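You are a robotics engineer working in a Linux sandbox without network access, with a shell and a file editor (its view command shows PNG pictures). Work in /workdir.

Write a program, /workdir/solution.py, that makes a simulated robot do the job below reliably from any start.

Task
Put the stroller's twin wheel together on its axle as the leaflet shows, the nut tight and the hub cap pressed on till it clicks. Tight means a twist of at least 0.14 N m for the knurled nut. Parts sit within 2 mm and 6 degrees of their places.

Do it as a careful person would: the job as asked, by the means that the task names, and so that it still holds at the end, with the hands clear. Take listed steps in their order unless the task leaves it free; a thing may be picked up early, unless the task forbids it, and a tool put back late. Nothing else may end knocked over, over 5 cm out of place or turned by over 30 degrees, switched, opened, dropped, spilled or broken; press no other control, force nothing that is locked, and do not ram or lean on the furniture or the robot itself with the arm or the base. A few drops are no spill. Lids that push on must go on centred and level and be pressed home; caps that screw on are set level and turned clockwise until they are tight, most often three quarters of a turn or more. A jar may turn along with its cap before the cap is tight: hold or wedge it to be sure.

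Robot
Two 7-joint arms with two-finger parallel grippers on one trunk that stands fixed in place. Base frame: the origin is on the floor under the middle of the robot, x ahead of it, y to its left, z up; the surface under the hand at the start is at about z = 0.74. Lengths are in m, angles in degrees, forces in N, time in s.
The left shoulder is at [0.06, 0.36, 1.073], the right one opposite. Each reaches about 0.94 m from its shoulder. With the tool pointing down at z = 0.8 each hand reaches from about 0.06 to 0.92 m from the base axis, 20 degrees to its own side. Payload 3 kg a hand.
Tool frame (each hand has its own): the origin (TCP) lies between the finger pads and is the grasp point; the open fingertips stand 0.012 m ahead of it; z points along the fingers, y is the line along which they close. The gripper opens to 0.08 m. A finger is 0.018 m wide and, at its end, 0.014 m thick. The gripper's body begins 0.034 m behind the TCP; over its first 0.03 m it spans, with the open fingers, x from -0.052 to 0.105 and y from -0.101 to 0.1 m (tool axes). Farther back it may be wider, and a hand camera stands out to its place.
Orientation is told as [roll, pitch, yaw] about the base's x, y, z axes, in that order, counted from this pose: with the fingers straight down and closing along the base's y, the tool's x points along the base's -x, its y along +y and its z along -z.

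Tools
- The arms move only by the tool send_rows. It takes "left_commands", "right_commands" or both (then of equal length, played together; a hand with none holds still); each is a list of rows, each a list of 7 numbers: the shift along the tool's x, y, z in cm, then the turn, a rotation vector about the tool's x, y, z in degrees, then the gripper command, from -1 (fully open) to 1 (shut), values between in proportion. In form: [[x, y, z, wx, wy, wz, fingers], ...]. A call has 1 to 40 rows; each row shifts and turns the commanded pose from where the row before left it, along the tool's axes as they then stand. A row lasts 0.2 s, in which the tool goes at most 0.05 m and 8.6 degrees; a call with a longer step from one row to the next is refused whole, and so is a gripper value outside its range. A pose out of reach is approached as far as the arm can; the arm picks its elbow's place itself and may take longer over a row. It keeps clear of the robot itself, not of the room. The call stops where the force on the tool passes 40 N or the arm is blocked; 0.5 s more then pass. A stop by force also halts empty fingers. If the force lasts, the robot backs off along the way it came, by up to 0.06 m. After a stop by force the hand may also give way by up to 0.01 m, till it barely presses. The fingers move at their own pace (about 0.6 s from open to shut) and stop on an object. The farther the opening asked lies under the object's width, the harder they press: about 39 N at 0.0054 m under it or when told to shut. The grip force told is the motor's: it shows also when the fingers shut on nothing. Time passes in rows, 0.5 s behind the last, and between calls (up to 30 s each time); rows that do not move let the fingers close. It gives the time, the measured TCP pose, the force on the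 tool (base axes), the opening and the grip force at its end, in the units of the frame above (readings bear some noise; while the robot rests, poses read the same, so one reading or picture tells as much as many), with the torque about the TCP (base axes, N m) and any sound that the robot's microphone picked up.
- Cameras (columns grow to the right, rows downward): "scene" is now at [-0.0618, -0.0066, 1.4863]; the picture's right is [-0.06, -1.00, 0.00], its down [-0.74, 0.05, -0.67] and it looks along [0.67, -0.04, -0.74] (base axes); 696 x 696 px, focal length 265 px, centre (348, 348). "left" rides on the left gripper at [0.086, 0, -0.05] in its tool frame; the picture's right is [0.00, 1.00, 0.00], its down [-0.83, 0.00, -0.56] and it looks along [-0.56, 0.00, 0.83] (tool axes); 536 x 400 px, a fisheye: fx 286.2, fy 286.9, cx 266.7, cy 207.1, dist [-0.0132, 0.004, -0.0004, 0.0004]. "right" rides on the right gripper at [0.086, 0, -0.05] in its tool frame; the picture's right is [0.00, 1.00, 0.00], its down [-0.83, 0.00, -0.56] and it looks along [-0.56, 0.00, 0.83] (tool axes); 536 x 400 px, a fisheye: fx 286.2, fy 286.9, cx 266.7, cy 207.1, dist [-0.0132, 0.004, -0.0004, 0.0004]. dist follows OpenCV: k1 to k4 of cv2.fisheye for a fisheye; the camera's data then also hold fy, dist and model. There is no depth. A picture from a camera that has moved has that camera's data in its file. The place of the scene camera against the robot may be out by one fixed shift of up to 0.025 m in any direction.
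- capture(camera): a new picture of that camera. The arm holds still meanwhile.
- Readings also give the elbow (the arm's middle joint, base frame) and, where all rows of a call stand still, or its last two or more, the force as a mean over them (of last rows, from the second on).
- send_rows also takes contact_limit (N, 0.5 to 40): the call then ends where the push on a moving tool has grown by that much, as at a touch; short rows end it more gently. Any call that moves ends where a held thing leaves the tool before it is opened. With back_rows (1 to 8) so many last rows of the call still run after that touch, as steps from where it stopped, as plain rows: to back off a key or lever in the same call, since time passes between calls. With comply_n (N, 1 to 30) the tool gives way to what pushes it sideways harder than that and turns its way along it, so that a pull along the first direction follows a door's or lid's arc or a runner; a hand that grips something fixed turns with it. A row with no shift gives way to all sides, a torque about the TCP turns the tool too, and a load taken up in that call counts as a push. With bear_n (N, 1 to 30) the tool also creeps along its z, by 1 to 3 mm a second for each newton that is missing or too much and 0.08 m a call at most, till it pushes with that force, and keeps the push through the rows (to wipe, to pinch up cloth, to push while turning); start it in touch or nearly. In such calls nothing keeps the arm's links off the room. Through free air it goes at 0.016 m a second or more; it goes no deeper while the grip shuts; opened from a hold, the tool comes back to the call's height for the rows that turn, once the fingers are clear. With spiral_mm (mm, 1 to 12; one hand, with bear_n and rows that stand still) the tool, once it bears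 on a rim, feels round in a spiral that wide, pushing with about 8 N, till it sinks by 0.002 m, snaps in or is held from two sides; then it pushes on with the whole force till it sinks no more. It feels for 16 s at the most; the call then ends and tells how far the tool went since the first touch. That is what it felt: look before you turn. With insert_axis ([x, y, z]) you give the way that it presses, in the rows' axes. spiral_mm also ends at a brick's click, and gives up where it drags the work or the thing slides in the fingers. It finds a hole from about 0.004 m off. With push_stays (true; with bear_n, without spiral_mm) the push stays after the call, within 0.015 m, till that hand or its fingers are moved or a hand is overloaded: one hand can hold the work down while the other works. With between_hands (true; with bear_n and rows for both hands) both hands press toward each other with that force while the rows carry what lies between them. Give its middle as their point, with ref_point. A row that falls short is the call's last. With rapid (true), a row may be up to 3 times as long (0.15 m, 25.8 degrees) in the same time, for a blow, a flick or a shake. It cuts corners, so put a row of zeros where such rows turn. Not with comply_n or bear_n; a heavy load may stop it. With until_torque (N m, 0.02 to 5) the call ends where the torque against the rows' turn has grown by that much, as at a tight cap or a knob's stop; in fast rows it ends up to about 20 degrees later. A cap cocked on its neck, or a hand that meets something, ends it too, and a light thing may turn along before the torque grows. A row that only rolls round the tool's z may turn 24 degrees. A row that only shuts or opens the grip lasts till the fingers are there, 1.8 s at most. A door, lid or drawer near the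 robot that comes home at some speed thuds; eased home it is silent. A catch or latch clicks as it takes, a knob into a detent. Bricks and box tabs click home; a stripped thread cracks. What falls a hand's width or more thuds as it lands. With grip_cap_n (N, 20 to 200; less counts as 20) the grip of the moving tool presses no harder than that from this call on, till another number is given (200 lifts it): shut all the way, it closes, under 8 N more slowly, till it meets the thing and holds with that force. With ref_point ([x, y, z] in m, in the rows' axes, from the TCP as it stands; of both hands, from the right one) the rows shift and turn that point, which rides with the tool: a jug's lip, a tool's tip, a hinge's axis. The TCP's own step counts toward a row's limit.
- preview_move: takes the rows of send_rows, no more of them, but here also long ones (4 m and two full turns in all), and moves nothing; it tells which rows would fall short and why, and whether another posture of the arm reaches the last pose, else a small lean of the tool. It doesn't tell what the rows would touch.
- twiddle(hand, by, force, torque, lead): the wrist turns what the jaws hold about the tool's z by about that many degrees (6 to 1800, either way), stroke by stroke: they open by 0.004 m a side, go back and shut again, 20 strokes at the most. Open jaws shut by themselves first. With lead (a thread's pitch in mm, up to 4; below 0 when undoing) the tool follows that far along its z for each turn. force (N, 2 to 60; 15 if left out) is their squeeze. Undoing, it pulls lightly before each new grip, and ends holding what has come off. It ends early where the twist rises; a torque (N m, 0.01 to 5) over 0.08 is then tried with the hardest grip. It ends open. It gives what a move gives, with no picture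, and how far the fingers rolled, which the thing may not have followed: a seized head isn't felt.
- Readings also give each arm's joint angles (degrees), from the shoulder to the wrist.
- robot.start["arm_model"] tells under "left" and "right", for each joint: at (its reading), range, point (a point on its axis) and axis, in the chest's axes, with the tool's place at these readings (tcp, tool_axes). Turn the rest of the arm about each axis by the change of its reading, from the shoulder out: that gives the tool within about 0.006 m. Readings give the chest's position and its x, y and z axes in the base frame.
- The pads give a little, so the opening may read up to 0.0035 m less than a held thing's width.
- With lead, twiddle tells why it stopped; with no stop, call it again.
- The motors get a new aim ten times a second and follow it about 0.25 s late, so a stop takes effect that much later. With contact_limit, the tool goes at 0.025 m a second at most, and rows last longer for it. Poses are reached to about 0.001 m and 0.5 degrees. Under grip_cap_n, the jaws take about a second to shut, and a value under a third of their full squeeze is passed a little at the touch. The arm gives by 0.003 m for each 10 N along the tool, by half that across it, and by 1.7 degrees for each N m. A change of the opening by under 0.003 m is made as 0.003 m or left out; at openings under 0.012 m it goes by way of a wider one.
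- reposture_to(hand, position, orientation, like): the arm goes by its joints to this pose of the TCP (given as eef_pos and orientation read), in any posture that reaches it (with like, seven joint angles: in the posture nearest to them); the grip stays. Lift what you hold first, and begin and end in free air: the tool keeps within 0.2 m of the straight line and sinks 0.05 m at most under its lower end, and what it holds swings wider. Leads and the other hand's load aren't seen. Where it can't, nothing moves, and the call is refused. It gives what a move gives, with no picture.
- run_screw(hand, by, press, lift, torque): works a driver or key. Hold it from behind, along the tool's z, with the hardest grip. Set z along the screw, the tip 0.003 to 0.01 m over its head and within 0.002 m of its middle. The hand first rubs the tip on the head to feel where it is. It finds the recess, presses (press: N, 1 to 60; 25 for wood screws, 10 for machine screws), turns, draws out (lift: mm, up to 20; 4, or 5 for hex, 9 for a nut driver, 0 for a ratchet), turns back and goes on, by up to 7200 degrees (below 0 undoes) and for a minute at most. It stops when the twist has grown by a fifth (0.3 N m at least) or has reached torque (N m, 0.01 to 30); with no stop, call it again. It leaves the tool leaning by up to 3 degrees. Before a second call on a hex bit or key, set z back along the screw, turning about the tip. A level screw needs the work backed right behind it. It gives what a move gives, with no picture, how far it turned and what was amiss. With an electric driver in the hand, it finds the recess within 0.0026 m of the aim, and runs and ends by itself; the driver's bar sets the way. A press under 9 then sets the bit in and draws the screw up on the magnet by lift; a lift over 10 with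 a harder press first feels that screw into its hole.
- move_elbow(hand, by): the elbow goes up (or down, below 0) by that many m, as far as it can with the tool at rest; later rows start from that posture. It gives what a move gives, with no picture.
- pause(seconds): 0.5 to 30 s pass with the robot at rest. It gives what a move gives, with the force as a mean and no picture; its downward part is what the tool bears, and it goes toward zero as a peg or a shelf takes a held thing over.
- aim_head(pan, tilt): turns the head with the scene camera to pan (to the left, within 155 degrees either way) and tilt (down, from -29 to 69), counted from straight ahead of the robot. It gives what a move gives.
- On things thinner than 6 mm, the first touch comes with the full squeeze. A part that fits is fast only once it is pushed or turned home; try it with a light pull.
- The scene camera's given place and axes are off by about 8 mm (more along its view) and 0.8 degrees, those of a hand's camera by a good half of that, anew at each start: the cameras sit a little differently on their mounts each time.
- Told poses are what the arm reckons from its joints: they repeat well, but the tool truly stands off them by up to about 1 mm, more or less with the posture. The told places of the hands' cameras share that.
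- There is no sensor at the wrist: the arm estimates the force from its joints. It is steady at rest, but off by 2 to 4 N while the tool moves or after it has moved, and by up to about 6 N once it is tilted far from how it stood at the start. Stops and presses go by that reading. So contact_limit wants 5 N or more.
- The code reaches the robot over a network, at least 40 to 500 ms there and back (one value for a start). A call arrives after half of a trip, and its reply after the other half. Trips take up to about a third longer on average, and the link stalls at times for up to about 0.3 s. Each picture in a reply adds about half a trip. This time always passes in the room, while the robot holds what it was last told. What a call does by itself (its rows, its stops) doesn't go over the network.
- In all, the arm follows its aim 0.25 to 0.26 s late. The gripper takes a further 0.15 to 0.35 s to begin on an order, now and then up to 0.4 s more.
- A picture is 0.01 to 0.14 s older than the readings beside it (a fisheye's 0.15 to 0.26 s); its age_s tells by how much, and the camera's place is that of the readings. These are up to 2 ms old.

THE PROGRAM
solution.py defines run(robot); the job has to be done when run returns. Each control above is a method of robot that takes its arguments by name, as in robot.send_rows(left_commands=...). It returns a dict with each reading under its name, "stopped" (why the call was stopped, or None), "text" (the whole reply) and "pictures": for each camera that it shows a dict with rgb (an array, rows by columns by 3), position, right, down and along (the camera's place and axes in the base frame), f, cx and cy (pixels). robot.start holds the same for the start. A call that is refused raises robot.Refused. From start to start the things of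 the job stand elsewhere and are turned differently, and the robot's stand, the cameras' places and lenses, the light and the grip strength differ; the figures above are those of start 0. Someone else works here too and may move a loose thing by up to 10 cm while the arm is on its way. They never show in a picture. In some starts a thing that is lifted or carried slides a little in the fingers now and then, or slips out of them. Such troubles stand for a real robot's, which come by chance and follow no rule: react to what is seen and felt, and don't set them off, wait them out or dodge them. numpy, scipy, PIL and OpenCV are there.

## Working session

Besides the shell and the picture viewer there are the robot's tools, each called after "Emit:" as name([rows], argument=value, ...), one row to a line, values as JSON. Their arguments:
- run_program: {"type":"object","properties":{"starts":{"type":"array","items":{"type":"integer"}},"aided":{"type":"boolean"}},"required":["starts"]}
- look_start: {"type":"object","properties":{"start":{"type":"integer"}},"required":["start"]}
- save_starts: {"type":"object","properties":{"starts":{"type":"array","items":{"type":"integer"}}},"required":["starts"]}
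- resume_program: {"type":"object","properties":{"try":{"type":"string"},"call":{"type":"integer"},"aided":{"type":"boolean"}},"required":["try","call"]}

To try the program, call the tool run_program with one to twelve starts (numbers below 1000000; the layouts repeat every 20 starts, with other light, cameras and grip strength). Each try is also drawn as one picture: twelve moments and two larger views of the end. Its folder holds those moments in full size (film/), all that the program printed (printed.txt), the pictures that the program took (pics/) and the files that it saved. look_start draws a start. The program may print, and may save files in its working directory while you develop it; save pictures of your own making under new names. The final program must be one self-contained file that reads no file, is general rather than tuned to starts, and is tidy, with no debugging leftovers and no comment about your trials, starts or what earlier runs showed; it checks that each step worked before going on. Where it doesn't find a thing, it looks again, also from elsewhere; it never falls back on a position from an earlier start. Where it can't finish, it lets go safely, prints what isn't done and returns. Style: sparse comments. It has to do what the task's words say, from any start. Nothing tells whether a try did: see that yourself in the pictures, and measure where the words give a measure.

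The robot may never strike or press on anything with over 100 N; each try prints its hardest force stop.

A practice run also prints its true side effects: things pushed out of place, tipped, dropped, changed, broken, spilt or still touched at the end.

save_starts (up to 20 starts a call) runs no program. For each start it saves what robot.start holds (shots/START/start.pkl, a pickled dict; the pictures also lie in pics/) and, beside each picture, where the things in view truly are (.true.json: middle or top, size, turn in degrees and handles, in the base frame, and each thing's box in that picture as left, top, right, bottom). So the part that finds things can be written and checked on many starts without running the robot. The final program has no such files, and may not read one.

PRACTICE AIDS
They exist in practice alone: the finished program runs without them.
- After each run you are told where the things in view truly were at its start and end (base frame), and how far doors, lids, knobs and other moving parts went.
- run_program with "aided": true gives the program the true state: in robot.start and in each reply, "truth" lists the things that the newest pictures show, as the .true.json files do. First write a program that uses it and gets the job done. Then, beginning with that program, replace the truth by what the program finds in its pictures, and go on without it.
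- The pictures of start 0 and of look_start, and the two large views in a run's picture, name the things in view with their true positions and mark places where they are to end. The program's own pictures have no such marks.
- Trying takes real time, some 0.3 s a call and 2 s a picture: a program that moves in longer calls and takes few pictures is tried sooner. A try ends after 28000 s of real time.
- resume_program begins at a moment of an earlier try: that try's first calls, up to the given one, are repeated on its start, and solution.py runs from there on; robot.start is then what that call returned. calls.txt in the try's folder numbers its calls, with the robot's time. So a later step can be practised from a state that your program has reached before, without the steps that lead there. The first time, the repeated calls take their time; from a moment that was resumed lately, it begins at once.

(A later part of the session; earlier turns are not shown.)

```bash
cd /workdir && cat src/60_job.py
```

```text
# ---------------------------------------------------------------- the job

SURVEYS = [([(0.44, 0.26), (0.68, 0.28), (0.66, 0.06)], 0.98),
           ([(0.48, 0.12), (0.62, 0.33), (0.72, 0.14)], 0.97),
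           ([(0.42, 0.2), (0.56, 0.08), (0.74, 0.3), (0.72, 0.08)], 0.95)]
CLOSE_SURVEY = [(0.42, 0.05), (0.42, 0.3), (0.6, 0.35), (0.78, 0.32), (0.76, 0.08), (0.6, 0.1)]
SURE = 0.42
SEATED = 3.5 * MM
PITCH = 1.25 * MM
TIGHT = 0.25


def note(*words):
    pass


def joined(views_by_arm):
    return [view for views in views_by_arm.values() for view in views]


class Job:
    def __init__(self, robot):
        readings = dict(robot.start)
        self.arms = [Arm(robot, hand, readings) for hand in ("right", "left")]
        self.bench = None
        self.axle_seen_by = None

    @property
    def axle(self):
        return self.bench.axle

    @property
    def tip(self):
        return self.axle.top

    def arms_near(self, place):
        return sorted(self.arms, key=lambda arm: apart(place, arm.shoulder))

    def attempt(self, step, *args):
        """Runs a step and tells whether it worked. If not, the hands are left empty and clear."""
        try:
            step(*args)
            return True
        except Setback as trouble:
            note("SETBACK", trouble)
            self.recover()
            return False

    def recover(self):
        for arm in self.arms:
            arm.aim = arm.pose
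            with suppress(Setback):
                if arm.thing and not self.on_axle(arm.carried):
                    arm.rise(TRAVEL, 0.01)
                    self.lay_down(arm)
            with suppress(Setback):
                if arm.thing and not self.on_axle(arm.carried):
                    arm.lower(arm.aim.shifted((TABLE - arm.carried.foot) * UP))
            with suppress(Setback):
                if arm.opening == 0:
                    arm.let_go()
                arm.rise(TRAVEL, 0.01)

    # ---- getting about

    def park(self, arm):
        if apart(arm.aim.p, arm.home.p) > 0.01:
            arm.rise(TRAVEL)
            arm.lift_elbow()
            arm.move(arm.home)
            arm.lift_elbow()

    def travel(self, arm, goal):
        """Goes to the goal, or to a safe height over it, with the other arm out of the way."""
        self.park(self.arms[self.arms[0] is arm])
        safe = max(TRAVEL, *(0.885 - (BODY @ pose.R.T)[:, 2].min() for pose in (arm.aim, goal)))
        arm.rise(safe)
        above = goal.shifted(max(0, safe - goal.p[2]) * UP)
        route = [above]
        if self.bench:
            heights = self.bench.heights(10 * MM)
            if any(self.bench.lift_needed(heights, pose.place(BODY)) > 0 for pose in arm.path(arm.aim, above, 0.02)):
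                back = self.bench.back - 0.12
                route = [pose.shifted([min(0, back - pose.p[0]), 0, 0]) for pose in (arm.aim, above)] + route
        for pose in route:
            arm.lift_elbow()
            stopped = arm.move(pose, 0.03 if arm.thing else 0.04)
            if stopped:
                raise Setback(f"the {arm.hand} hand was stopped on its way ({stopped})")
        arm.lift_elbow()

    def view_from(self, arm, place, yaw):
        """A view from a place, or from as near to it as the hand can get."""
        pose = tool_pose(place, yaw)
        heights = self.bench and self.bench.heights(15 * MM)
        for _ in range(80):
            blocked = self.bench and self.bench.lift_needed(heights, pose.place(BODY)) > 0
            if arm.stretch(pose) < WRIST_REACH - 0.01 and not blocked:
                break
            pose = pose.shifted(0.005 * unit((arm.shoulder * [1, 0.8, 1] - pose.p) * [1, 1, 0]))
        self.travel(arm, pose)
        return arm.look()

    def views_of(self, place, turned=0, arm=None):
        """Two views of a place from above, from a little apart."""
        arm = arm or self.arms_near(place)[0]
        arm.opening = OPEN
        yaw = arm.middle_yaw(place) + (45 - turned) * SIDE[arm.hand]
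        R = tool_pose(place, yaw).R
        offsets = ([-45 * MM, 40 * MM, 0], [-25 * MM, -40 * MM, 0])
        return [self.view_from(arm, np.r_[place[:2], TRAVEL] + R @ offset, yaw) for offset in offsets]

    # ---- getting to know the bench

    def survey(self, spots, height, yaw=0):
        """Each hand's views of the table, from spots on its own side."""
        views = {}
        for arm in self.arms:
            arm.opening, side = OPEN, SIDE[arm.hand]
            views[arm] = [self.view_from(arm, [x, y * side, height], yaw * side) for x, y in spots]
            arm.cast = colour_cast(views[arm]) if arm.cast is None else arm.cast
            for view in views[arm]:
                view.cast = arm.cast
        return views

    def calibrate(self, arm):
        """Learns how the camera sits on the hand from views all round the axle wheel."""
        centre, side, views = self.axle.pose.p, SIDE[arm.hand], []
        for twist, height, aside in ((100, 0.92, 0), (45, 0.96, 0.09), (45, 0.96, -0.09), (10, 0.92, 0),
                                     (-35, 0.99, 0), (-80, 0.92, 0)):
            yaw = arm.middle_yaw(centre) + twist * side
            place = np.r_[centre[:2], height] + aside * yaw_turn(yaw)[:, 1]
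            views.append(self.view_from(arm, place, yaw))
        fix, pose, share = calibrate(views, self.axle.pose, arm.mount_fix, self.axle.foot)
        level = BOARD if pose.tilt < 1.5 and self.bench.level_for(WHEEL, pose.p) == BOARD else TABLE
        fix, pose, share = calibrate(views, pose, fix, level)
        note("calibrate", arm.hand, np.round(fix[:3] / MM, 1), np.round(np.degrees(fix[3:]), 2), "share %.2f" % share, Thing(AXLE, pose))
        if share < 0.7:
            raise Setback(f"the {arm.hand} camera's views of the axle wheel do not agree")
        arm.mount_fix, self.axle_seen_by = fix, arm
        self.axle.pose = pose if pose.tilt > 1.5 else Pose(pose.p)

    def take_stock(self, spots, height):
        """Maps the bench, calibrates the hands' cameras on the axle wheel and lists the parts."""
        views = self.survey(spots, height)
        self.bench = Bench(joined(views))
        self.bench.find_axle(joined(views))
        for arm in self.arms[::-1]:
            self.calibrate(arm)
            for view in views[arm]:
                view.remount(arm.mount_fix)
        self.bench = Bench(joined(views), self.axle)
        self.bench.find_parts(joined(views))
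        note("stock", *self.bench.things)

    def inspect(self, thing):
        """Measures a thing from close by, following it if it was moved. Tells whether it is there."""
        place = thing.pose.p
        for turned in (0, 60):
            for _ in range(2):
                views = self.views_of(place, turned)
                found = [locate(s, views) for s in self.bench.without(thing).candidates(thing.kind, views, place)[:3]]
                note("inspect", *found)
                best = max((t for t in found if t.score > SURE), default=None,
                           key=lambda t: t.score - apart(t.pose.p, place))
                if best is None:
                    break
                if apart(best.pose.p, place) < 0.03:
                    thing.pose = pedal_turn(best.pose, best.view) if best.kind is BRACKET else best.pose
                    thing.lost = False
                    return True
                place = best.pose.p
        return False

    def look_everywhere(self, last_place):
        """Yields views of the table, then of where each wheel stood, then of the table from another side."""
        yield joined(self.survey(CLOSE_SURVEY, 0.97))
        wheels = [t for t in self.bench.things if t.kind.radius == WHEEL.radius and not t.lost]
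        for wheel in sorted(wheels, key=lambda t: apart(t.pose.p, last_place)):
            place = wheel.pose.p
            if any(self.attempt(self.shake_out, wheel) for _ in range(2)):
                yield self.views_of(place) + self.views_of(place, 90)
        yield joined(self.survey(CLOSE_SURVEY, 0.94, -60))

    def find(self, thing):
        """Measures a thing where it is believed to be, or else searches for it."""
        if self.inspect(thing):
            return
        thing.lose(thing.pose.p)
        tried = []
        for views in self.look_everywhere(thing.pose.p):
            for sighting in self.bench.without(thing).candidates(thing.kind, views)[:4]:
                note("sighting", sighting)
                if sighting.score > 0.3 and all(apart(sighting.pose.p, place) > 0.015 for place in tried):
                    tried.append(sighting.pose.p)
                    thing.lose(sighting.pose.p)
                    if self.inspect(thing):
                        return
        thing.lose(self.tip)
        raise Setback(f"the {thing.kind.name} is not to be found")

    def track_axle(self, arm, views):
        """Measures where the axle stands from the rim of its upper wheel. Tells whether it is still near."""
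        kind, guess = self.axle.kind, self.axle.pose
        spread = leeway(3, 3, 0.2, 0.02, 0.02, 1) if kind is AXLE else leeway(3, 3, 1, 1, 1, 1)
        start = best_guesses(kind.edges, views[0], [guess], lattice((8, 8, 0), 1), 1)[0]
        pose, share = max((fit(kind.edges, views, s, spread) for s in (guess, start)), key=lambda r: r[1])
        centre = pose.place(kind.bands_at * UP)
        note("axle", arm.hand, "moved", np.round((centre - guess.p)[:2] / MM, 2), "tilt %.1f share %.2f" % (pose.tilt, share))
        self.axle_seen_by = arm if share > 0.25 else None
        if self.axle_seen_by:
            self.axle.pose = Pose(np.r_[centre[:2], guess.p[2]])
        return bool(self.axle_seen_by)

    def sight_axle(self, arm):
        """Makes sure of the axle's place as this arm reckons it, following the wheel if it was moved."""
        if self.axle_seen_by is arm:
            return
        if self.axle.lost or not self.track_axle(arm, self.views_of(self.tip, arm=arm)):
            self.find(self.axle)
            self.stand_axle()

    # ---- taking and laying down

    def close_on(self, thing, grip):
        """Goes down round a thing, with a last look on the way, and grips it."""
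        kind, arm = thing.kind, grip.arm
        top = max(place[2] for place, _ in thing.discs())
        lowest = grip.tool.place(finger_points(kind.width, grip.opening))[:, 2].min()
        poised = grip.tool.shifted((top + 8 * MM - lowest) * UP)
        arm.opening = OPEN if kind.width < 30 * MM else grip.opening
        self.travel(arm, poised)
        if arm.lower(poised, 5 * MM, 10):
            raise Setback(f"something is in the way over the {kind.name}")
        level = thing.pose.tilt < 1 and not self.on_axle(thing)
        spread = leeway(3, 3, 0.05, 0.05, 0.05, 0.05) if level else leeway(1.5, 1.5, 1, 3, 3, 3)
        pose, share = fit(kind.edges, [arm.look()], thing.pose, spread, reaches=(5, 3, 2, 1.5, 1.2))
        shift = (Thing(kind, pose).top - thing.top) * [1, 1, 0]
        note("pregrasp", np.round(shift / MM, 2), "share %.2f" % share)
        if share < 0.25 or np.linalg.norm(shift) > 4 * MM:
            raise Setback(f"the {kind.name} is not where it was")
        thing.pose, arm.opening = pose, grip.opening
        arm.move(poised.shifted(shift), rest=2)
        arm.settle(0.4 * MM)
        if arm.lower(grip.tool.shifted(shift - 5 * MM * grip.grounded * UP), 1.2 * MM):
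            note("touch %.1f" % ((arm.pose.p[2] - grip.tool.p[2]) / MM))
            if arm.pose.p[2] > grip.tool.p[2] + 2.5 * MM:
                raise Setback(f"the fingers met something at the {kind.name}")
            arm.rise(arm.aim.p[2] + 0.5 * MM)
        arm.rest()
        arm.clasp(thing)

    def pick_up(self, thing, make_room=True):
        """Finds a thing and lifts it with the hand that suits best. Returns the grip."""
        self.find(thing)
        grip = plan_grip(self.bench, self.arms_near(thing.pose.p), thing)
        if not grip and make_room:
            self.make_room(thing)
            return self.pick_up(thing, make_room=False)
        if not grip:
            raise Setback(f"there is no room to grip the {thing.kind.name}")
        note("grip", grip.arm.hand, np.round(grip.arm.angles(grip.tool)), "open %.3f firm %d gr %d cost %.1f" % (grip.opening, grip.firm, grip.grounded, grip.cost), thing)
        if thing is self.axle:
            self.axle_seen_by = None
        self.close_on(thing, grip)
        grip.arm.rise(grip.arm.aim.p[2] + 0.02, 5 * MM)
        note("took", grip.arm.width, grip.arm.carried)
        return grip

    def lay_down(self, arm, least=0.0):
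        """Stands the held thing on a free spot, at least so far from where it was."""
        bench, thing = self.bench, arm.thing
        goal = plan_set_down(bench, arm, bench.free_spots(thing, least))
        self.travel(arm, goal)
        if not arm.lower(goal.shifted(10 * MM * UP), 5 * MM):
            arm.lower(goal.shifted(-3 * MM * UP), 0.8 * MM, 6)
        note("laid", (arm.pose.p - goal.p) / MM, np.round(arm.angles(goal)), arm.carried)
        arm.let_go()
        top = np.r_[thing.middle[:2], bench.floor[bench.grid.index(thing.middle)] + thing.kind.height]
        thing.pose = Pose(top, upright(thing.pose.R, UP))

    def move_aside(self, thing, least=0.0, make_room=True):
        self.lay_down(self.pick_up(thing, make_room).arm, least)

    def make_room(self, thing):
        """Moves the neighbour that is in the way of gripping a thing."""
        def gap(other):
            return apart(other.pose.p, thing.pose.p) - other.kind.sweep

        near = sorted((t for t in self.bench.things if t is not thing and not t.lost and gap(t) < 0.12), key=gap)
        culprits = [t for t in near if plan_grip(self.bench.without(t), self.arms, thing)]
        note("ROOM", *culprits)
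        for other in (culprits or near)[:2]:
            if self.attempt(self.move_aside, other, 0.08, False):
                return

    def shake_out(self, wheel):
        """Lifts a wheel, tips out what may lie in it and stands it elsewhere."""
        arm = self.pick_up(wheel, False).arm
        arm.rise(arm.aim.p[2] + 0.045, 0.01)
        level, centre = arm.aim, arm.carried.middle
        heights = self.bench.without(wheel).heights(10 * MM)
        for roll in (40, -40):
            poses = [Pose(centre + R @ (level.p - centre), R @ level.R)
                     for R in (turn(np.radians(k * roll) * level.R[:, 0]) for k in (0.5, 1, 0.5, 0))]
            if all(arm.reaches(p) and self.bench.lift_needed(heights, p.place(BODY)) < 0 for p in poses):
                note("tilt", roll)
                for pose in poses:
                    arm.move(pose, 0.02, rest=1)
        self.lay_down(arm, 0.17)

    def stand_axle(self):
        """Makes the axle wheel lie level where both hands reach it."""
        axle, bench = self.axle, self.bench
        for _ in range(4):
            on_edge = 0 < bench.inset(bench.on_board)[bench.grid.index(axle.pose.p)] < 35 * MM
            if axle.pose.tilt < 1 and not on_edge and all(apart(self.tip, s) < BOTH_REACH for s in SHOULDER.values()):
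                return
            self.attempt(self.move_aside, axle)
            self.find(axle)
        raise Setback("the axle wheel could not be laid level")

    def clear_round_axle(self):
        """Moves away the small parts that the hand could no longer get at under the bracket and the upper wheel."""
        for thing in self.bench.things:
            if thing.kind in (WASHER, BEARING, NUT, CAP) and apart(thing.pose.p, self.tip) < 0.165:
                self.attempt(self.move_aside, thing)

    def fetch(self, thing):
        """Takes a part in a grip that is fit for the axle, laying it better first if need be. Returns the arm."""
        for _ in range(4):
            self.sight_axle(self.arms_near(thing.pose.p)[0])
            grip = self.pick_up(thing)
            if grip.firm:
                return grip.arm
            self.lay_down(grip.arm)
        raise Setback(f"the {thing.kind.name} could not be gripped squarely")

    # ---- on the axle

    def on_axle(self, part):
        return not part.kind.handle and apart(part.middle, self.tip) < 3.5 * MM and part.foot < self.tip[2] + 1 * MM

    def sunk(self, arm):
        """How far the held part's foot is below the tip of the axle."""
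        return self.tip[2] - arm.carried.pose.p[2] + arm.thing.kind.height

    def sink(self, arm, depth, step, force=6):
        return arm.lower(arm.aim.shifted((self.sunk(arm) - depth) * UP), step, force)

    def measure_hold(self, arm, views):
        """Measures how the part lies in the hand. Tells whether it was plain to see."""
        hold, share = fit_in_hand(arm.thing.kind, arm.hold, views)
        note("in hand", np.round(hold.step_from(arm.hold) * [1e3, 1e3, 1e3, 57.3, 57.3, 57.3], 1), "share %.2f" % share, Held(arm, arm.thing.kind, hold))
        if share > 0.25:
            arm.hold = hold
        return share > 0.25

    def line_up(self, arm):
        """Brings the held part upright over the axle, its foot just above the tip."""
        kind = arm.thing.kind
        yaw = plan_threading(self.bench, arm, self.tip + kind.height * UP)

        def above(gap):
            return over(self.tip + (kind.height + gap) * UP, yaw, arm.hold)

        beside = above(0.03)
        self.travel(arm, beside.shifted(-55 * MM * unit(beside.R[:, 0] * [1, 1, 0])))
        views = [arm.look()]
        arm.move(above(0.03), 0.02)
        arm.move(above(14 * MM), 0.01)
        views.append(arm.look())
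        if not self.track_axle(arm, views):
            raise Setback("the axle wheel is not where it was")
        if not self.measure_hold(arm, views):
            raise Setback(f"the {kind.name} lies badly in the fingers")
        arm.move(above(3 * MM), 5 * MM, rest=1)
        arm.settle()

    def enter(self, arm):
        """Sets the held part's hole on the tip of the axle, and sees that it is really on."""
        kind = arm.thing.kind
        for _ in range(3):
            self.line_up(arm)
            met = self.sink(arm, 7 * MM, 0.8 * MM)
            note("enter", met, "%.1f" % (self.sunk(arm) / MM), arm.read("wrist_force"))
            if met and kind is not NUT and self.sunk(arm) < 4 * MM:
                arm.feel_round(3)
                note("SPIRAL", "%.1f" % (self.sunk(arm) / MM), arm.readings["stopped"])
            views = [arm.look()]
            if kind is NUT:
                self.track_axle(arm, views)
            plain, off = self.measure_hold(arm, views), apart(arm.carried.middle, self.tip)
            note("entered? off %.1f sunk %.1f tilt %.1f" % (off / MM, self.sunk(arm) / MM, arm.carried.pose.tilt))
            if kind is NUT and plain and off < 1.8 * MM and arm.carried.pose.tilt < 4:
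                return
            if kind is not NUT and plain and off < 3.5 * MM and self.sunk(arm) > 3 * MM:
                return
            note("NOT ENTERED")
            arm.rise(arm.aim.p[2] + max(0, self.sunk(arm)) + 0.015, 3 * MM)
        raise Setback(f"the {kind.name} did not go on the axle")

    def slide_down(self, arm, seat):
        """Takes the held part down the axle as far as the hand can go, and lets it slide home."""
        kind, tool, sunk = arm.thing.kind, arm.pose, self.sunk(arm)
        below = self.axle.pose.p[2] + max([0] + [top for k, top in self.bench.stack if k.radius > kind.width / 2])
        palm = (30 * MM - 6 * MM * np.hypot(*tool.axis[:2]) + tool.local(self.tip)[2]) / abs(tool.axis[2])
        fingers = tool.place(finger_points(kind.width, kind.width))[:, 2].min() - below - 1.5 * MM
        home = self.axle.kind.handle - seat + kind.height - 1 * MM
        depth = min(sunk + palm, sunk + fingers, home)
        if depth > sunk + 0.5 * MM:
            met = self.sink(arm, depth, 1.5 * MM)
            note("sink", met, "%.1f" % ((depth - self.sunk(arm)) / MM), arm.read("wrist_force"))
            if met and kind in (BRACKET, WHEEL) and self.sunk(arm) < depth - 3 * MM:
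                arm.feel_round(2)
                note("SPIRAL", "%.1f" % ((depth - self.sunk(arm)) / MM), arm.readings["stopped"])
        arm.let_go()

    def tighten(self, arm):
        """Turns the nut slowly against its stop, pressing the wheel down. Tells whether the twist shows it tight."""
        still = np.zeros((4, 6))
        nudge = np.r_[np.outer([-1] * 2, np.r_[0, 0, 0, np.radians(arm.hold.axis)]), still]
        arm.bear(np.r_[still, still], 20, push_stays=True)
        slack = arm.read("moment")[2]
        for _ in range(4):
            arm.bear(nudge, 20, push_stays=True, ref_point=arm.hold.p.tolist())
            twist = arm.read("moment")[2] - slack
            note("  tighten %.2f" % twist, arm.read("moment"), arm.read("wrist_force"), arm.width, arm.pose.p[2], arm.angles(arm.pose))
            if twist >= TIGHT:
                break
        arm.bear(still, 2)
        return twist >= TIGHT

    def wind(self, arm):
        """Turns the held nut clockwise as far as the wrist goes, bearing on it. Tells whether it is tight."""
        for _ in range(6):
            span = arm.twist(arm.pose) + TWIST - 20
            steps = np.outer([0] * 4 + [-8] * int(min(span // 8, 36)), np.r_[0, 0, 0, np.radians(arm.hold.axis)])
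            stopped = span >= 8 and arm.bear(steps, 12, until_torque=0.28, ref_point=arm.hold.p.tolist())
            note("  wind %.0f of %.0f z %.4f" % (span - (arm.twist(arm.pose) + TWIST - 20), span, arm.pose.p[2]), arm.read("moment"), arm.read("wrist_force"), arm.width, bool(stopped))
            if not stopped:
                break
            if self.tighten(arm):
                return True
        return False

    def screw_down(self, arm, seat):
        """Runs the held nut down the thread stroke by stroke, till it is tight."""
        nut, top = arm.thing, arm.carried.pose.p[2]
        for _ in range(14):
            start = arm.twist(arm.pose)
            if self.wind(arm):
                arm.let_go()
                return
            top = max(top - PITCH * (start - arm.twist(arm.pose)) / 360, self.axle.pose.p[2] + seat)
            arm.unclasp()
            nut.pose = Pose(np.r_[nut.middle[:2], top])
            grip = nut.pose.p + (FINGERTIP - NUT.depth) * UP
            arm.move(tool_pose(grip, arm.middle_yaw(grip) + TWIST - 10))
            arm.lift_elbow()
            arm.rest()
            arm.settle(0.4 * MM)
            arm.clasp(nut)
        raise Setback("the nut does not get tight")

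    def press_home(self, arm, seat):
        """Presses the held cap down over the nut till it clicks."""
        arm.heard = ""
        for force in (8, 14, 22, 30):
            self.sink(arm, self.axle.kind.handle - seat + CAP.height + 10 * MM, 0.8 * MM, force)
            note("cap", force, "%.1f" % (self.sunk(arm) / MM), arm.read("wrist_force"), arm.heard)
            if "snap" in arm.heard or "click" in arm.heard:
                arm.let_go()
                return
        raise Setback("the cap did not click")

    def drive_home(self, arm, seat):
        {NUT: self.screw_down, CAP: self.press_home}.get(arm.thing.kind, self.slide_down)(arm, seat)

    def put_on(self, part, seat):
        arm = self.fetch(part)
        self.enter(arm)
        self.drive_home(arm, seat)

    def coax(self, part, seat):
        """Helps on a part that is on the axle but not home: by hand, or out of the hand's reach by shaking."""
        grip = plan_grip(self.bench, self.arms_near(self.tip), part)
        note("COAX", bool(grip))
        if grip and grip.firm:
            self.close_on(part, grip)
            self.drive_home(grip.arm, seat)
        else:
            self.shake_out(self.axle)
            part.lose(self.tip)

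    def rise_on_axle(self, part, seat):
        """Looks for a part on the axle from several sides. Returns how far it is above its seat, or None."""
        arm = self.axle_seen_by or self.arms_near(self.tip)[0]
        self.sight_axle(arm)
        twist = np.clip(arm.twist(arm.aim), -140, 140)
        arm.opening = OPEN
        for turns in ((0, 70), (140, 105)):
            yaws = arm.middle_yaw(self.tip) + twist - np.copysign(turns, twist)
            views = [self.view_from(arm, np.r_[self.tip[:2], TRAVEL], yaw) for yaw in yaws]
            if part.kind is not WHEEL:
                self.track_axle(arm, views)
            rise = height_on_axle(part.kind, self.axle.pose.shifted(seat * UP), self.tip, views)
            note("on axle", rise and round(rise / MM, 1), Thing(part.kind, self.axle.pose.shifted((seat + (rise or 0)) * UP)))
            if rise is not None:
                part.pose, part.lost = Pose(self.axle.pose.p + (seat + rise) * UP, upright(part.pose.R, UP)), False
                return rise
        part.lose(self.tip)
        return None

    def mount(self, kind, seat):
        """Puts the next part on the axle, and does not leave off till it is seen in its place."""
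        part = min((t for t in self.bench.things if t.kind is kind), key=lambda t: apart(t.pose.p, self.tip) - t.lost)
        rise = None
        for _ in range(7):
            driven = self.attempt(self.put_on if rise is None else self.coax, part, seat)
            rise = self.rise_on_axle(part, seat) if apart(part.pose.p, self.tip) < 0.03 else None
            if rise is not None and rise < SEATED and (driven or kind not in (NUT, CAP)):
                self.bench.add_to_axle(part, seat)
                return
        raise Setback(f"the {kind.name} could not be put in its place")

    def work(self):
        for arm in self.arms:
            arm.move(tool_pose([min(arm.aim.p[0], 0.46), arm.aim.p[1], 0.98]))
        if not any(self.attempt(self.take_stock, *survey) for survey in SURVEYS):
            raise Setback("the wheel with the axle was not found")
        self.stand_axle()
        for kind, seat in STEPS:
            note("==", kind.name)
            if kind is BRACKET:
                self.clear_round_axle()
            self.mount(kind, seat)


def run(robot):
    job = Job(robot)
    try:
        job.work()
        print("The twin wheel is assembled, with the nut tight and the cap clicked on.")
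    except Setback as trouble:
        job.recover()
        left = STEPS[len(job.bench.stack) if job.bench else 0:]
        print(f"Not finished: {trouble}. Still to go on: {', '.join(kind.name for kind, _ in left)}.")
    with suppress(Setback):
        for arm in job.arms:
            job.park(arm)
```

```bash
cd /workdir && cat src/40_arm.py src/50_plan.py src/30_bench.py
```

```text
# ---------------------------------------------------------------- the arms

OPEN = 0.08
TRAVEL = 0.92
WRIST_REACH = 0.708
TWIST = 150
TOUCH = 7


def tool_pose(p, yaw=0.0, pitch=0.0, roll=0.0):
    return Pose(np.array(p, float), Rotation.from_euler("xyz", [roll, pitch, yaw], degrees=True).as_matrix() @ TOOL_DOWN)


def box_points(x, y, z):
    return np.stack(np.meshgrid(x, y, z), -1).reshape(-1, 3) * MM


def finger_points(inner, opening):
    """The space that the fingers take between two openings."""
    near, far = inner / 2 / MM, opening / 2 / MM
    tips = box_points([-9, -4.5, 0, 4.5, 9], np.linspace(near, far + 14, 8), [12])
    shanks = np.r_[box_points([-9, 0, 9], [far + 18], [-2]), box_points([-10, 0, 10], [far + 22, far + 30], [-16])]
    return np.r_[tips, shanks, tips * [1, -1, 1], shanks * [1, -1, 1]]


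def body_points():
    palm = box_points(np.linspace(-56, 105, 12), np.linspace(-101, 101, 15), [-34])
    flanks = np.r_[box_points([-56, 112], np.linspace(-101, 101, 15), [-64, -95]),
                   box_points(np.linspace(-56, 105, 12), [-101, 101], [-64, -95])]
    phi = np.radians(np.arange(0, 360, 10))
    wrist = [np.c_[r * np.cos(phi), r * np.sin(phi), np.full(36, z)] * MM
             for r, z in ((60, -120), (60, -140), (110, -160), (130, -180), (140, -210), (140, -250))]
    return np.concatenate([palm, flanks, *wrist])


BODY = body_points()


class Arm:
    def __init__(self, robot, hand, readings):
        self.robot, self.hand, self.readings = robot, hand, readings
        self.shoulder = SHOULDER[hand]
        self.aim = self.pose
        self.opening = OPEN
        self.mount_fix, self.cast = np.zeros(6), None
        self.thing, self.hold = None, None
        self.heard = ""
        self.home = tool_pose([0.38, self.shoulder[1], 0.98])

    def read(self, name):
        return self.readings[f"{self.hand}_{name}"]

    @property
    def pose(self):
        roll, pitch, yaw = self.read("orientation")
        return tool_pose(self.read("eef_pos"), yaw, pitch, roll)

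    @property
    def width(self):
        return self.read("grip_width")

    @property
    def carried(self):
        """The held thing, where it is now."""
        return Thing(self.thing.kind, self.pose @ self.hold)

    def middle_yaw(self, p):
        """The yaw at which the wrist is in the middle of its range."""
        return np.degrees(np.arctan2(p[1] - self.shoulder[1], p[0] - self.shoulder[0])) - 45 * SIDE[self.hand]

    def angles(self, pose):
        roll, pitch, yaw = Rotation.from_matrix(pose.R @ TOOL_DOWN).as_euler("xyz", degrees=True)
        middle = self.middle_yaw(pose.p - 0.2 * pose.axis)
        return np.array([middle + (yaw - middle + 180) % 360 - 180, pitch, roll])

    def stretch(self, pose):
        """The distance from the shoulder to the wrist that a pose calls for."""
        to_wrist = pose.p - 0.207 * pose.axis - self.shoulder
        along = to_wrist @ pose.axis
        return np.hypot(along, np.sqrt(to_wrist @ to_wrist - along ** 2) - 0.088)

    def twist(self, pose):
        return self.angles(pose)[0] - self.middle_yaw(pose.p - 0.2 * pose.axis)

    def reaches(self, pose):
        return self.stretch(pose) <= WRIST_REACH and abs(self.twist(pose)) <= TWIST + 1

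    def path(self, start, goal, step=0.04, turn_step=8.0):
        a, b = self.angles(start), self.angles(goal)
        n = max(1, int(np.ceil(max(np.linalg.norm(goal.p - start.p) / step, np.linalg.norm(b - a) * 1.05 / turn_step))))
        return [tool_pose(start.p + (goal.p - start.p) * k / n, *(a + (b - a) * k / n)) for k in range(1, n + 1)]

    def call(self, control, **arguments):
        """Runs one of the robot's controls. Returns why it stopped early, if it did."""
        try:
            reply = control(**arguments)
        except self.robot.Refused as refusal:
            self.aim = self.pose
            raise Setback(f"the robot refused a move ({refusal})") from refusal
        self.readings.update(reply)
        self.heard += reply.get("heard") or ""
        if reply["stopped"]:
            self.aim = self.pose
        if self.thing and not self.spans(self.thing.kind):
            thing, self.thing = self.thing, None
            thing.lose((self.pose @ self.hold).p)
            raise Setback(f"the {thing.kind.name} slipped out of the fingers")
        return reply["stopped"]

    def send(self, steps, **options):
        """Plays steps, each a shift and a turn in the tool's axes."""
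        fingers = float(np.clip(1 - 2 * self.opening / OPEN, -1, 1))
        rows = [[*map(float, 100 * s[:3]), *map(float, np.degrees(s[3:])), fingers] for s in np.array(steps)]
        for first in range(0, len(rows), 40):
            stopped = self.call(self.robot.send_rows, **{f"{self.hand}_commands": rows[first:first + 40]}, **options)
            if stopped:
                return stopped
        return None

    def lift_elbow(self):
        """Brings an elbow that has swung out sideways back up over the line to the wrist."""
        across = unit(np.cross(UP, self.pose.p - 0.2 * self.pose.axis - self.shoulder))
        if abs((self.read("elbow") - self.shoulder) @ across) > 0.05:
            note("elbow %.3f" % ((self.read("elbow") - self.shoulder) @ across), self.pose.p)
            self.call(self.robot.move_elbow, hand=self.hand, by=0.1)
            note("   to %.3f" % ((self.read("elbow") - self.shoulder) @ across), self.pose.p)

    def move(self, goal, step=0.04, rest=0, **options):
        poses = [self.aim, *self.path(self.aim, goal, step)]
        steps = [(a.inverse() @ b).step_from(Pose(np.zeros(3))) for a, b in zip(poses, poses[1:])]
        self.aim = goal
        return self.send(steps + [np.zeros(6)] * rest, **options)

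    def rest(self, rows=1, **options):
        return self.send(np.zeros((rows, 6)), **options)

    def settle(self, tolerance=0.3 * MM):
        """In free air, trims the commands until the tool stands at its aim."""
        for _ in range(7):
            error = (self.pose.inverse() @ self.aim).step_from(Pose(np.zeros(3)))
            off, askew = np.linalg.norm(error[:3]), np.degrees(np.linalg.norm(error[3:]))
            if off > 0.012 or askew > 5:
                self.aim = self.pose
                raise Setback(f"the {self.hand} hand fell short of its aim")
            if off < tolerance and askew < 0.5:
                return
            self.send([0.7 * error * np.repeat([1, askew > 0.3], 3), np.zeros(6)])

    def rise(self, z, step=0.02):
        if z > self.aim.p[2]:
            self.move(self.aim.shifted((z - self.aim.p[2]) * UP), step)

    def lower(self, goal, step=4 * MM, force=TOUCH):
        """Goes to the goal, feeling its way. Tells whether it met something."""
        return bool(self.move(goal, step, contact_limit=force))

    def bear(self, steps, force, **options):
        stopped = self.send(steps, bear_n=force, **options)
        self.aim = self.pose
        return stopped

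    def feel_round(self, width):
        """Bears down and feels for a hole in a spiral of that many mm."""
        self.bear(np.zeros((2, 6)), 7, spiral_mm=width, insert_axis=(-UP @ self.aim.R).tolist())

    def jaws(self, opening):
        self.opening = min(opening, OPEN)
        self.rest(2)

    def spans(self, kind):
        return abs(self.width - kind.width) < 4 * MM

    def clasp(self, thing):
        """Shuts the jaws on a thing that stands between them. They centre it and square it up."""
        hold, opening = self.pose.inverse() @ thing.pose, self.opening
        self.jaws(0)
        if not self.spans(thing.kind):
            width = self.width
            self.jaws(opening)
            raise Setback(f"the fingers closed to {width / MM:.0f} mm on the {thing.kind.name}")
        if thing.lying and hold.axis[0] < 0:
            hold = hold @ Pose(-thing.kind.height * UP, turn([np.pi, 0, 0]))
        square = turn(swing(hold.axis, unit(hold.axis * [1, 0, 1])))
        self.thing, self.hold = thing, Pose(hold.p * [1, 0, 1], square @ hold.R)

    def unclasp(self):
        width = self.thing.kind.width if self.thing else self.width
        if self.thing:
            self.thing.pose, self.thing = self.carried.pose, None
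        self.jaws(width + 11 * MM)

    def let_go(self):
        self.unclasp()
        self.rest(2)
        self.rise(min(self.aim.p[2] + 0.03, TRAVEL), 6 * MM)
        self.rise(TRAVEL)

    def look(self):
        self.rest(2)
        picture = self.robot.capture(camera=self.hand)["pictures"][self.hand]
        return View(picture, self.pose, self.width, self.mount_fix, self.cast)
# ---------------------------------------------------------------- planning grips

LEANS = [0] + [sign * lean for lean in (4, 8, 12, 16, 20, 24, 30, 36, 42) for sign in (1, -1)]


@dataclass
class Grip:
    """A way to take a thing. A firm grip is fit for the axle; a grounded one has the fingertips on the table."""
    arm: Arm
    tool: Pose
    opening: float
    firm: bool
    grounded: bool
    cost: float


def upright(R, axis):
    """The turn of the tool, from R, that stands a held part's axis (in tool axes) upright."""
    return turn(swing(R @ axis, UP)) @ R


def approaches(thing, rolls):
    """Poses of the tool round a thing, each with its lean, its roll and how far the jaws are askew of the thing."""
    kind, axis = thing.kind, thing.pose.axis
    contact = thing.middle if thing.lying else thing.top - kind.depth / 2 * axis
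    heading = axis if thing.pose.tilt > 1 else thing.pose.R[:, 0]
    for yaw in np.arange(0, 360, 10) + np.degrees(np.arctan2(heading[1], heading[0])):
        level = tool_pose(contact, yaw).R
        skew = abs(level[:, 1] @ axis)
        square = 0.0 if thing.lying else np.degrees(np.arctan2(-level[:, 0] @ axis, axis[2]))
        for lean, roll in product(LEANS if skew < (0.2 if thing.lying else 0.1) else (), rolls):
            R = tool_pose(contact, yaw, square + lean, roll).R
            yield Pose(contact - (FINGERTIP - kind.depth / 2) * R[:, 2], R), lean, roll, skew


def plan_grip(bench, arms, thing, cramped=False):
    """The best way to take a thing from above without touching anything else, or None."""
    kind = thing.kind
    own = thing.discs()[1:] if kind is BRACKET else []
    tight, roomy = (bench.without(thing).heights(margin * MM, own) for margin in (1.5, 5))
    around = (bench.without(thing) if kind.handle else bench).heights((3 if cramped else 8) * MM)
    rolls = (0, 8, -8, 14, -14, 20, -20) if cramped and kind is BRACKET else (0,)
    most_lift = kind.depth / 2 + (-2.5 if thing.lying else 2 if kind is BRACKET else 1) * MM
    grips = []
    for tool, lean, roll, skew in approaches(thing, rolls):
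        able = [arm for arm in arms if arm.reaches(tool)]
        for play in (18 * MM, 10 * MM) if able else ():
            fingers = tool.place(finger_points(kind.width + 4 * MM, kind.width + play))
            lift = max(0, bench.lift_needed(tight, fingers) + 0.8 * MM,
                       bench.lift_needed(around, tool.place(BODY)) + 3 * MM)
            if lift > most_lift:
                continue
            if kind in (NUT, CAP, BRACKET):
                firm = abs(lean) <= (4 if kind is BRACKET else 0) and lift < 2.5 * MM and skew < 0.04
            else:
                firm = abs(lean) <= 16
            firm = firm and not (roll or thing.lying)
            grounded = lift - bench.lift_needed(bench.floor, fingers) < 1 * MM
            cost = (10 * (not firm) + 0.1 * abs(lean + 42 * thing.lying) + 0.2 * abs(roll) + 0.5 * lift / MM
                    + 20 * skew + 1.5 * (bench.lift_needed(roomy, fingers) > lift) + 0.5 * (play < 18 * MM))
            for arm in able:
                strain = (arm.twist(tool) / 120) ** 2 + 40 * max(0, arm.stretch(tool) - 0.69) + 2 * arms.index(arm)
                grips.append(Grip(arm, tool.shifted(lift * UP), kind.width + play, firm, grounded, cost + strain))
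    if not grips and not cramped:
        return plan_grip(bench, arms, thing, cramped=True)
    return min(grips, key=lambda g: g.cost, default=None)


def plan_set_down(bench, arm, spots):
    """The tool's pose for standing the held thing on one of the spots, as upright as the hand allows."""
    kind, hold = arm.thing.kind, arm.hold
    tight, around = (bench.without(arm.thing).heights(margin * MM) for margin in (4, 8))
    fingers = finger_points(kind.width, kind.width + 12 * MM)
    yaw_now, pitch_now, _ = arm.angles(arm.aim)
    pitch_upright = np.degrees(np.arctan2(hold.axis[0], -hold.axis[2]))
    pitches = np.linspace(pitch_upright, pitch_now, int(abs(pitch_upright - pitch_now) / 2.5) + 2)
    options = []
    for (rank, spot), yaw in product(enumerate(spots), yaw_now + np.arange(-180, 180, 15)):
        for pitch in pitches:
            tool = tool_pose([0, 0, 0], yaw, pitch)
            held = Thing(kind, tool @ hold)
            tool = tool.shifted(spot - np.r_[held.middle[:2], held.foot])
            if (bench.lift_needed(around, tool.place(BODY)) < -2 * MM and arm.reaches(tool)
                    and bench.lift_needed(tight, tool.place(fingers)) < 1 * MM):
                options.append((rank + 0.3 * held.pose.tilt + abs(arm.angles(tool)[0] - yaw_now) / 120, tool))
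                break
    if not options:
        raise Setback(f"there is no room to set the {kind.name} down")
    return min(options, key=lambda o: o[0])[1]


def over(place, yaw, hold):
    """The tool's pose that holds a part upright with the middle of its top at a place."""
    R = upright(tool_pose(place, yaw).R, hold.axis)
    return Pose(place - R @ hold.p, R)


def plan_threading(bench, arm, place):
    """The yaw for bringing the held part down the axle: within reach, clear of things, with a plain backdrop."""
    kind, around = arm.thing.kind, bench.without(bench.axle).heights(10 * MM)
    options = []
    for yaw in arm.middle_yaw(place) + np.arange(-TWIST + 10, TWIST - 9, 5):
        tool = over(place, yaw, arm.hold)
        if arm.reaches(tool) and bench.lift_needed(around, tool.place(BODY)) < 0:
            cost = (arm.twist(tool) / 120) ** 2 + 2 * max(0, -tool.R[0, 0]) + 20 * max(0, arm.stretch(tool) - 0.66)
            if kind is BRACKET:
                cost -= 3 * (tool @ arm.hold).R[1, 0]
            options.append((-yaw if kind is NUT else cost, yaw))
    if not options:
        raise Setback(f"the {arm.hand} hand cannot bring the {kind.name} over the axle")
    return min(options)[1]
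# ---------------------------------------------------------------- the workbench

LOOSE = (WHEEL, BRACKET, RING, WASHER, BEARING, CAP, SPACER, NUT)
SHOULDER = {hand: np.array([0.06, 0.36 * side, 1.073]) for hand, side in SIDE.items()}
BOTH_REACH = 0.77
ELBOW_ROOM = 0.61
LEAFLET_SLOPE = np.tan(np.radians(70))


class Bench:
    """What is known of the table: its surfaces, what stands at the back and where the parts are."""

    def __init__(self, views, axle=None):
        self.grid = Grid(WORK_LOW, WORK_HIGH + [0.1, 0], 2 * MM)
        self.axle, self.things, self.stands, self.stack = axle, [axle] if axle else [], [], []
        board, wood, neutral = (np.zeros(self.grid.shape, np.float32) for _ in range(3))
        for view in views:
            classes, seen = self.grid.top_view(view, BOARD)
            board = np.maximum(board, classes["board"] * seen)
            classes, seen = self.grid.top_view(view, TABLE)
            wood = np.maximum(wood, classes["wood"] * seen)
            neutral = np.maximum(neutral, classes["grey"] * seen)
        self.on_board = self.rectangle(board > 0.5)
        self.bare = np.where(self.on_board, board > 0.5, wood > 0.5)
        self.floor = np.where(self.on_board, BOARD, TABLE)
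        places = self.grid.points(0)
        self.centre = places[self.on_board].mean(0)
        self.aside = np.abs(places[..., 1] - self.centre[1])
        self.fixed = np.maximum(self.floor, self.backdrop(neutral)) + (self.aside > ELBOW_ROOM)

    @staticmethod
    def rectangle(blue):
        blue = cv2.morphologyEx(blue.astype(np.uint8), cv2.MORPH_OPEN, np.ones((5, 5), np.uint8))
        count, labels, stats, _ = cv2.connectedComponentsWithStats(blue)
        if count < 2:
            raise Setback("the board with the parts is not to be seen")
        areas = stats[1:, cv2.CC_STAT_AREA]
        large = np.isin(labels, 1 + np.flatnonzero(areas > 0.2 * areas.max()))
        corners = cv2.boxPoints(cv2.minAreaRect(cv2.findNonZero(large.astype(np.uint8))))
        return cv2.fillConvexPoly(np.zeros(blue.shape, np.uint8), np.rint(corners).astype(np.int32), 1) > 0

    def backdrop(self, neutral):
        """Heights of the leaflet and of whatever else is heaped behind the board."""
        cell = self.grid.cell
        rows, columns = (np.arange(n) for n in self.grid.shape)
        back = np.median([c.max() for c in map(np.flatnonzero, self.on_board.T) if len(c)])
        self.back = self.grid.low[0] + back * cell
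        ahead = cv2.blur((~self.bare).astype(np.float32), (1, 20), anchor=(0, 0))
        blocked = (ahead > 0.85) & ~self.bare & (rows[:, None] > back + 2)
        foot = np.where(blocked.any(0), blocked.argmax(0), rows[-1]).astype(float)
        sheet = cv2.blur(neutral, (5, 25), anchor=(2, 0))[foot.astype(int), columns] > 0.6
        sheet &= (foot < back + 0.12 / cell) & self.on_board.any(0)
        if sheet.sum() > 40:
            lines = [foot[c] + s * (columns - c) for s in np.arange(-0.2, 0.2, 0.01) for c in columns[sheet][::8]]
            line = max(lines, key=lambda f: (np.abs(f - foot)[sheet] < 1.5).sum() - (foot - f > 3)[sheet].sum())
            first, last = columns[sheet][[0, -1]]
            sheet[max(first - 4, 0):last + 5] = True
            foot[sheet] = line[sheet]
        leaflet = ((rows[:, None] - foot + 2) * cell * LEAFLET_SLOPE).clip(0, 0.28)
        heap = (1.3 * self.inset(rows[:, None] >= foot)).clip(0, 0.10)
        return TABLE + np.where(sheet, leaflet, heap)

    def without(self, thing):
        """The bench as it would be with a thing taken off it."""
        bench = copy(self)
        bench.things = [t for t in self.things if t is not thing]
        bench.stack = [] if thing is self.axle else self.stack
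        return bench

    def heights(self, margin, extra=(), swept=True):
        """A height map of everything, grown sideways by the margin. Parts on the axle may point any way."""
        grown = int(round(margin / self.grid.cell))
        heights = cv2.dilate(self.fixed.astype(np.float32), np.ones((2 * grown + 1,) * 2, np.uint8))
        discs = [d for t in self.things for d in t.discs()] + [(s, 7 * MM) for s in self.stands] + list(extra)
        discs += [(self.axle.pose.p + seat * UP, kind.sweep if swept else kind.radius) for kind, seat in self.stack]
        for top, radius in discs:
            n = int((radius + margin) / self.grid.cell) + 2
            i, j = self.grid.index(top)
            i, j = np.ogrid[max(i - n, 0):min(i + n, heights.shape[0]), max(j - n, 0):min(j + n, heights.shape[1])]
            x, y = self.grid.low - top[:2]
            inside = np.hypot(x + i * self.grid.cell, y + j * self.grid.cell) < radius + margin
            heights[i, j] = np.where(inside, np.maximum(heights[i, j], top[2]), heights[i, j])
        return heights

    def unexplained(self, sightings):
        """Leaves out sightings off the table, and those that are really something else that is known."""
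        heights = self.heights(5 * MM, swept=False)
        heights[heights <= STAND + 1 * MM] = 0
        table = cv2.blur(self.bare.astype(np.float32), (101, 101)) > 0.25
        others = [t.middle for t in self.things if not t.lost]
        levels = np.arange(BOARD + 5 * MM, 0.88, 3 * MM)

        def explained(s):
            shown = [s.pose.p] + [s.pose.place(np.array([PEDAL, 0, BRACKET.bands_at]))] * (s.kind is BRACKET)
            lines = np.array([s.view.along_sight(point, z) for point in shown for z in levels])
            return (heights[self.grid.index(lines)] > lines[:, 2]).any() or any(apart(s.pose.p, p) < 0.013 for p in others)

        return [s for s in sightings if table[self.grid.index(s.pose.p)] and not explained(s)]

    def candidates(self, kind, views, around=None):
        """Sightings of a kind, one for each place, ranked by how well the steeper views agree."""
        found = self.unexplained([s for v in views for s in sightings(kind, v, around)])
        for s in found:
            s.score *= 1 - 0.3 * ramp(angle(s.view.camera.p - s.pose.p, UP), 20, 60)
        places = []
        for s in sorted(found, key=lambda s: -s.score):
            if all(apart(s.pose.p, other.pose.p) > max(1.5 * kind.radius, 0.02) for other in places):
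                places.append(s)
        return places

    def find_axle(self, views):
        """Tells the wheel with the axle from the loose one."""
        wheels = self.candidates(WHEEL, views)[:3]
        for wheel in wheels:
            wheel.pose = resting(WHEEL, UP, self.level_for(WHEEL, wheel.pose.p), wheel)
        rods = [rod_share(wheel, views) for wheel in wheels]
        note("rods", np.round(rods, 2))
        if max(rods, default=0) < 0.45:
            raise Setback("the wheel with the axle is not to be seen")
        self.axle = Thing(AXLE, wheels[int(np.argmax(rods))].pose)
        self.things.append(self.axle)

    def find_parts(self, views):
        """Lists all parts, each at its likeliest place, or as lost."""
        for kind in LOOSE:
            found = self.candidates(kind, views)
            for _ in range(sum(k is kind for k, _ in STEPS)):
                thing = found.pop(0) if found else Thing(kind, Pose(self.centre), lost=True)
                if not thing.lost:
                    thing.pose = resting(kind, UP, self.level_for(kind, thing.pose.p), thing)
                self.things.append(thing)
        self.stands = [np.r_[t.pose.p[:2], STAND] for t in self.things if t.kind.rests_on == STAND and not t.lost]

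    def add_to_axle(self, thing, seat):
        self.things.remove(thing)
        self.stack.append((thing.kind, seat))
        self.axle.kind = {WHEEL: TWIN, NUT: FASTENED}.get(thing.kind, self.axle.kind)

    def level_for(self, kind, place):
        return kind.rests_on if self.on_board[self.grid.index(place)] else TABLE

    def lift_needed(self, heights, points):
        """How far each set of points has to rise to clear a height map."""
        return (heights[self.grid.index(points)] - points[..., 2]).max(-1)

    def inset(self, region):
        """How far each cell of a region lies from its edge."""
        return cv2.distanceTransform(region.astype(np.uint8), cv2.DIST_L2, 5) * self.grid.cell

    def free_spots(self, thing, least=0.0):
        """Bare, level places for a thing, at least so far from its old one, the most convenient first."""
        radius = thing.kind.sweep
        places = self.grid.points(0) + self.floor[..., None] * UP
        own = [apart(places, top) < size + 20 * MM for top, size in thing.discs()]
        bare = cv2.medianBlur(np.any([self.bare, *own], 0).astype(np.uint8), 3) > 0
        level = np.maximum(self.inset(bare & self.on_board), self.inset(bare & ~self.on_board))
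        room = self.inset(self.without(thing).heights(0) < self.floor + 2 * MM)
        reach = np.array([apart(places, shoulder) for shoulder in SHOULDER.values()])
        way = apart(places, thing.pose.p)
        cost = way + 0.06 * ~self.on_board + 4 * (radius + 30 * MM - level).clip(0)
        allowed = (room > radius + 15 * MM) & (level > min(radius + 8 * MM, 65 * MM)) & (way >= least)
        allowed &= (places[..., 0] > 0.38) & (self.aside < 0.42)
        if thing is self.axle:
            cost += 5 * (0.17 - room).clip(0)
            allowed &= reach.max(0) < BOTH_REACH - 0.02
        else:
            cost += 5 * (radius + 0.05 - room).clip(0)
            allowed &= (reach.min(0) < 0.72) & (apart(places, self.axle.pose.p) > 0.2)
            allowed &= places[..., 0] < self.back - 0.11
        spots = []
        while allowed.any() and len(spots) < 6:
            best = np.unravel_index(np.where(allowed, cost, np.inf).argmin(), cost.shape)
            spots.append(places[best])
            allowed &= apart(places, places[best]) > 0.05
        return spots
```

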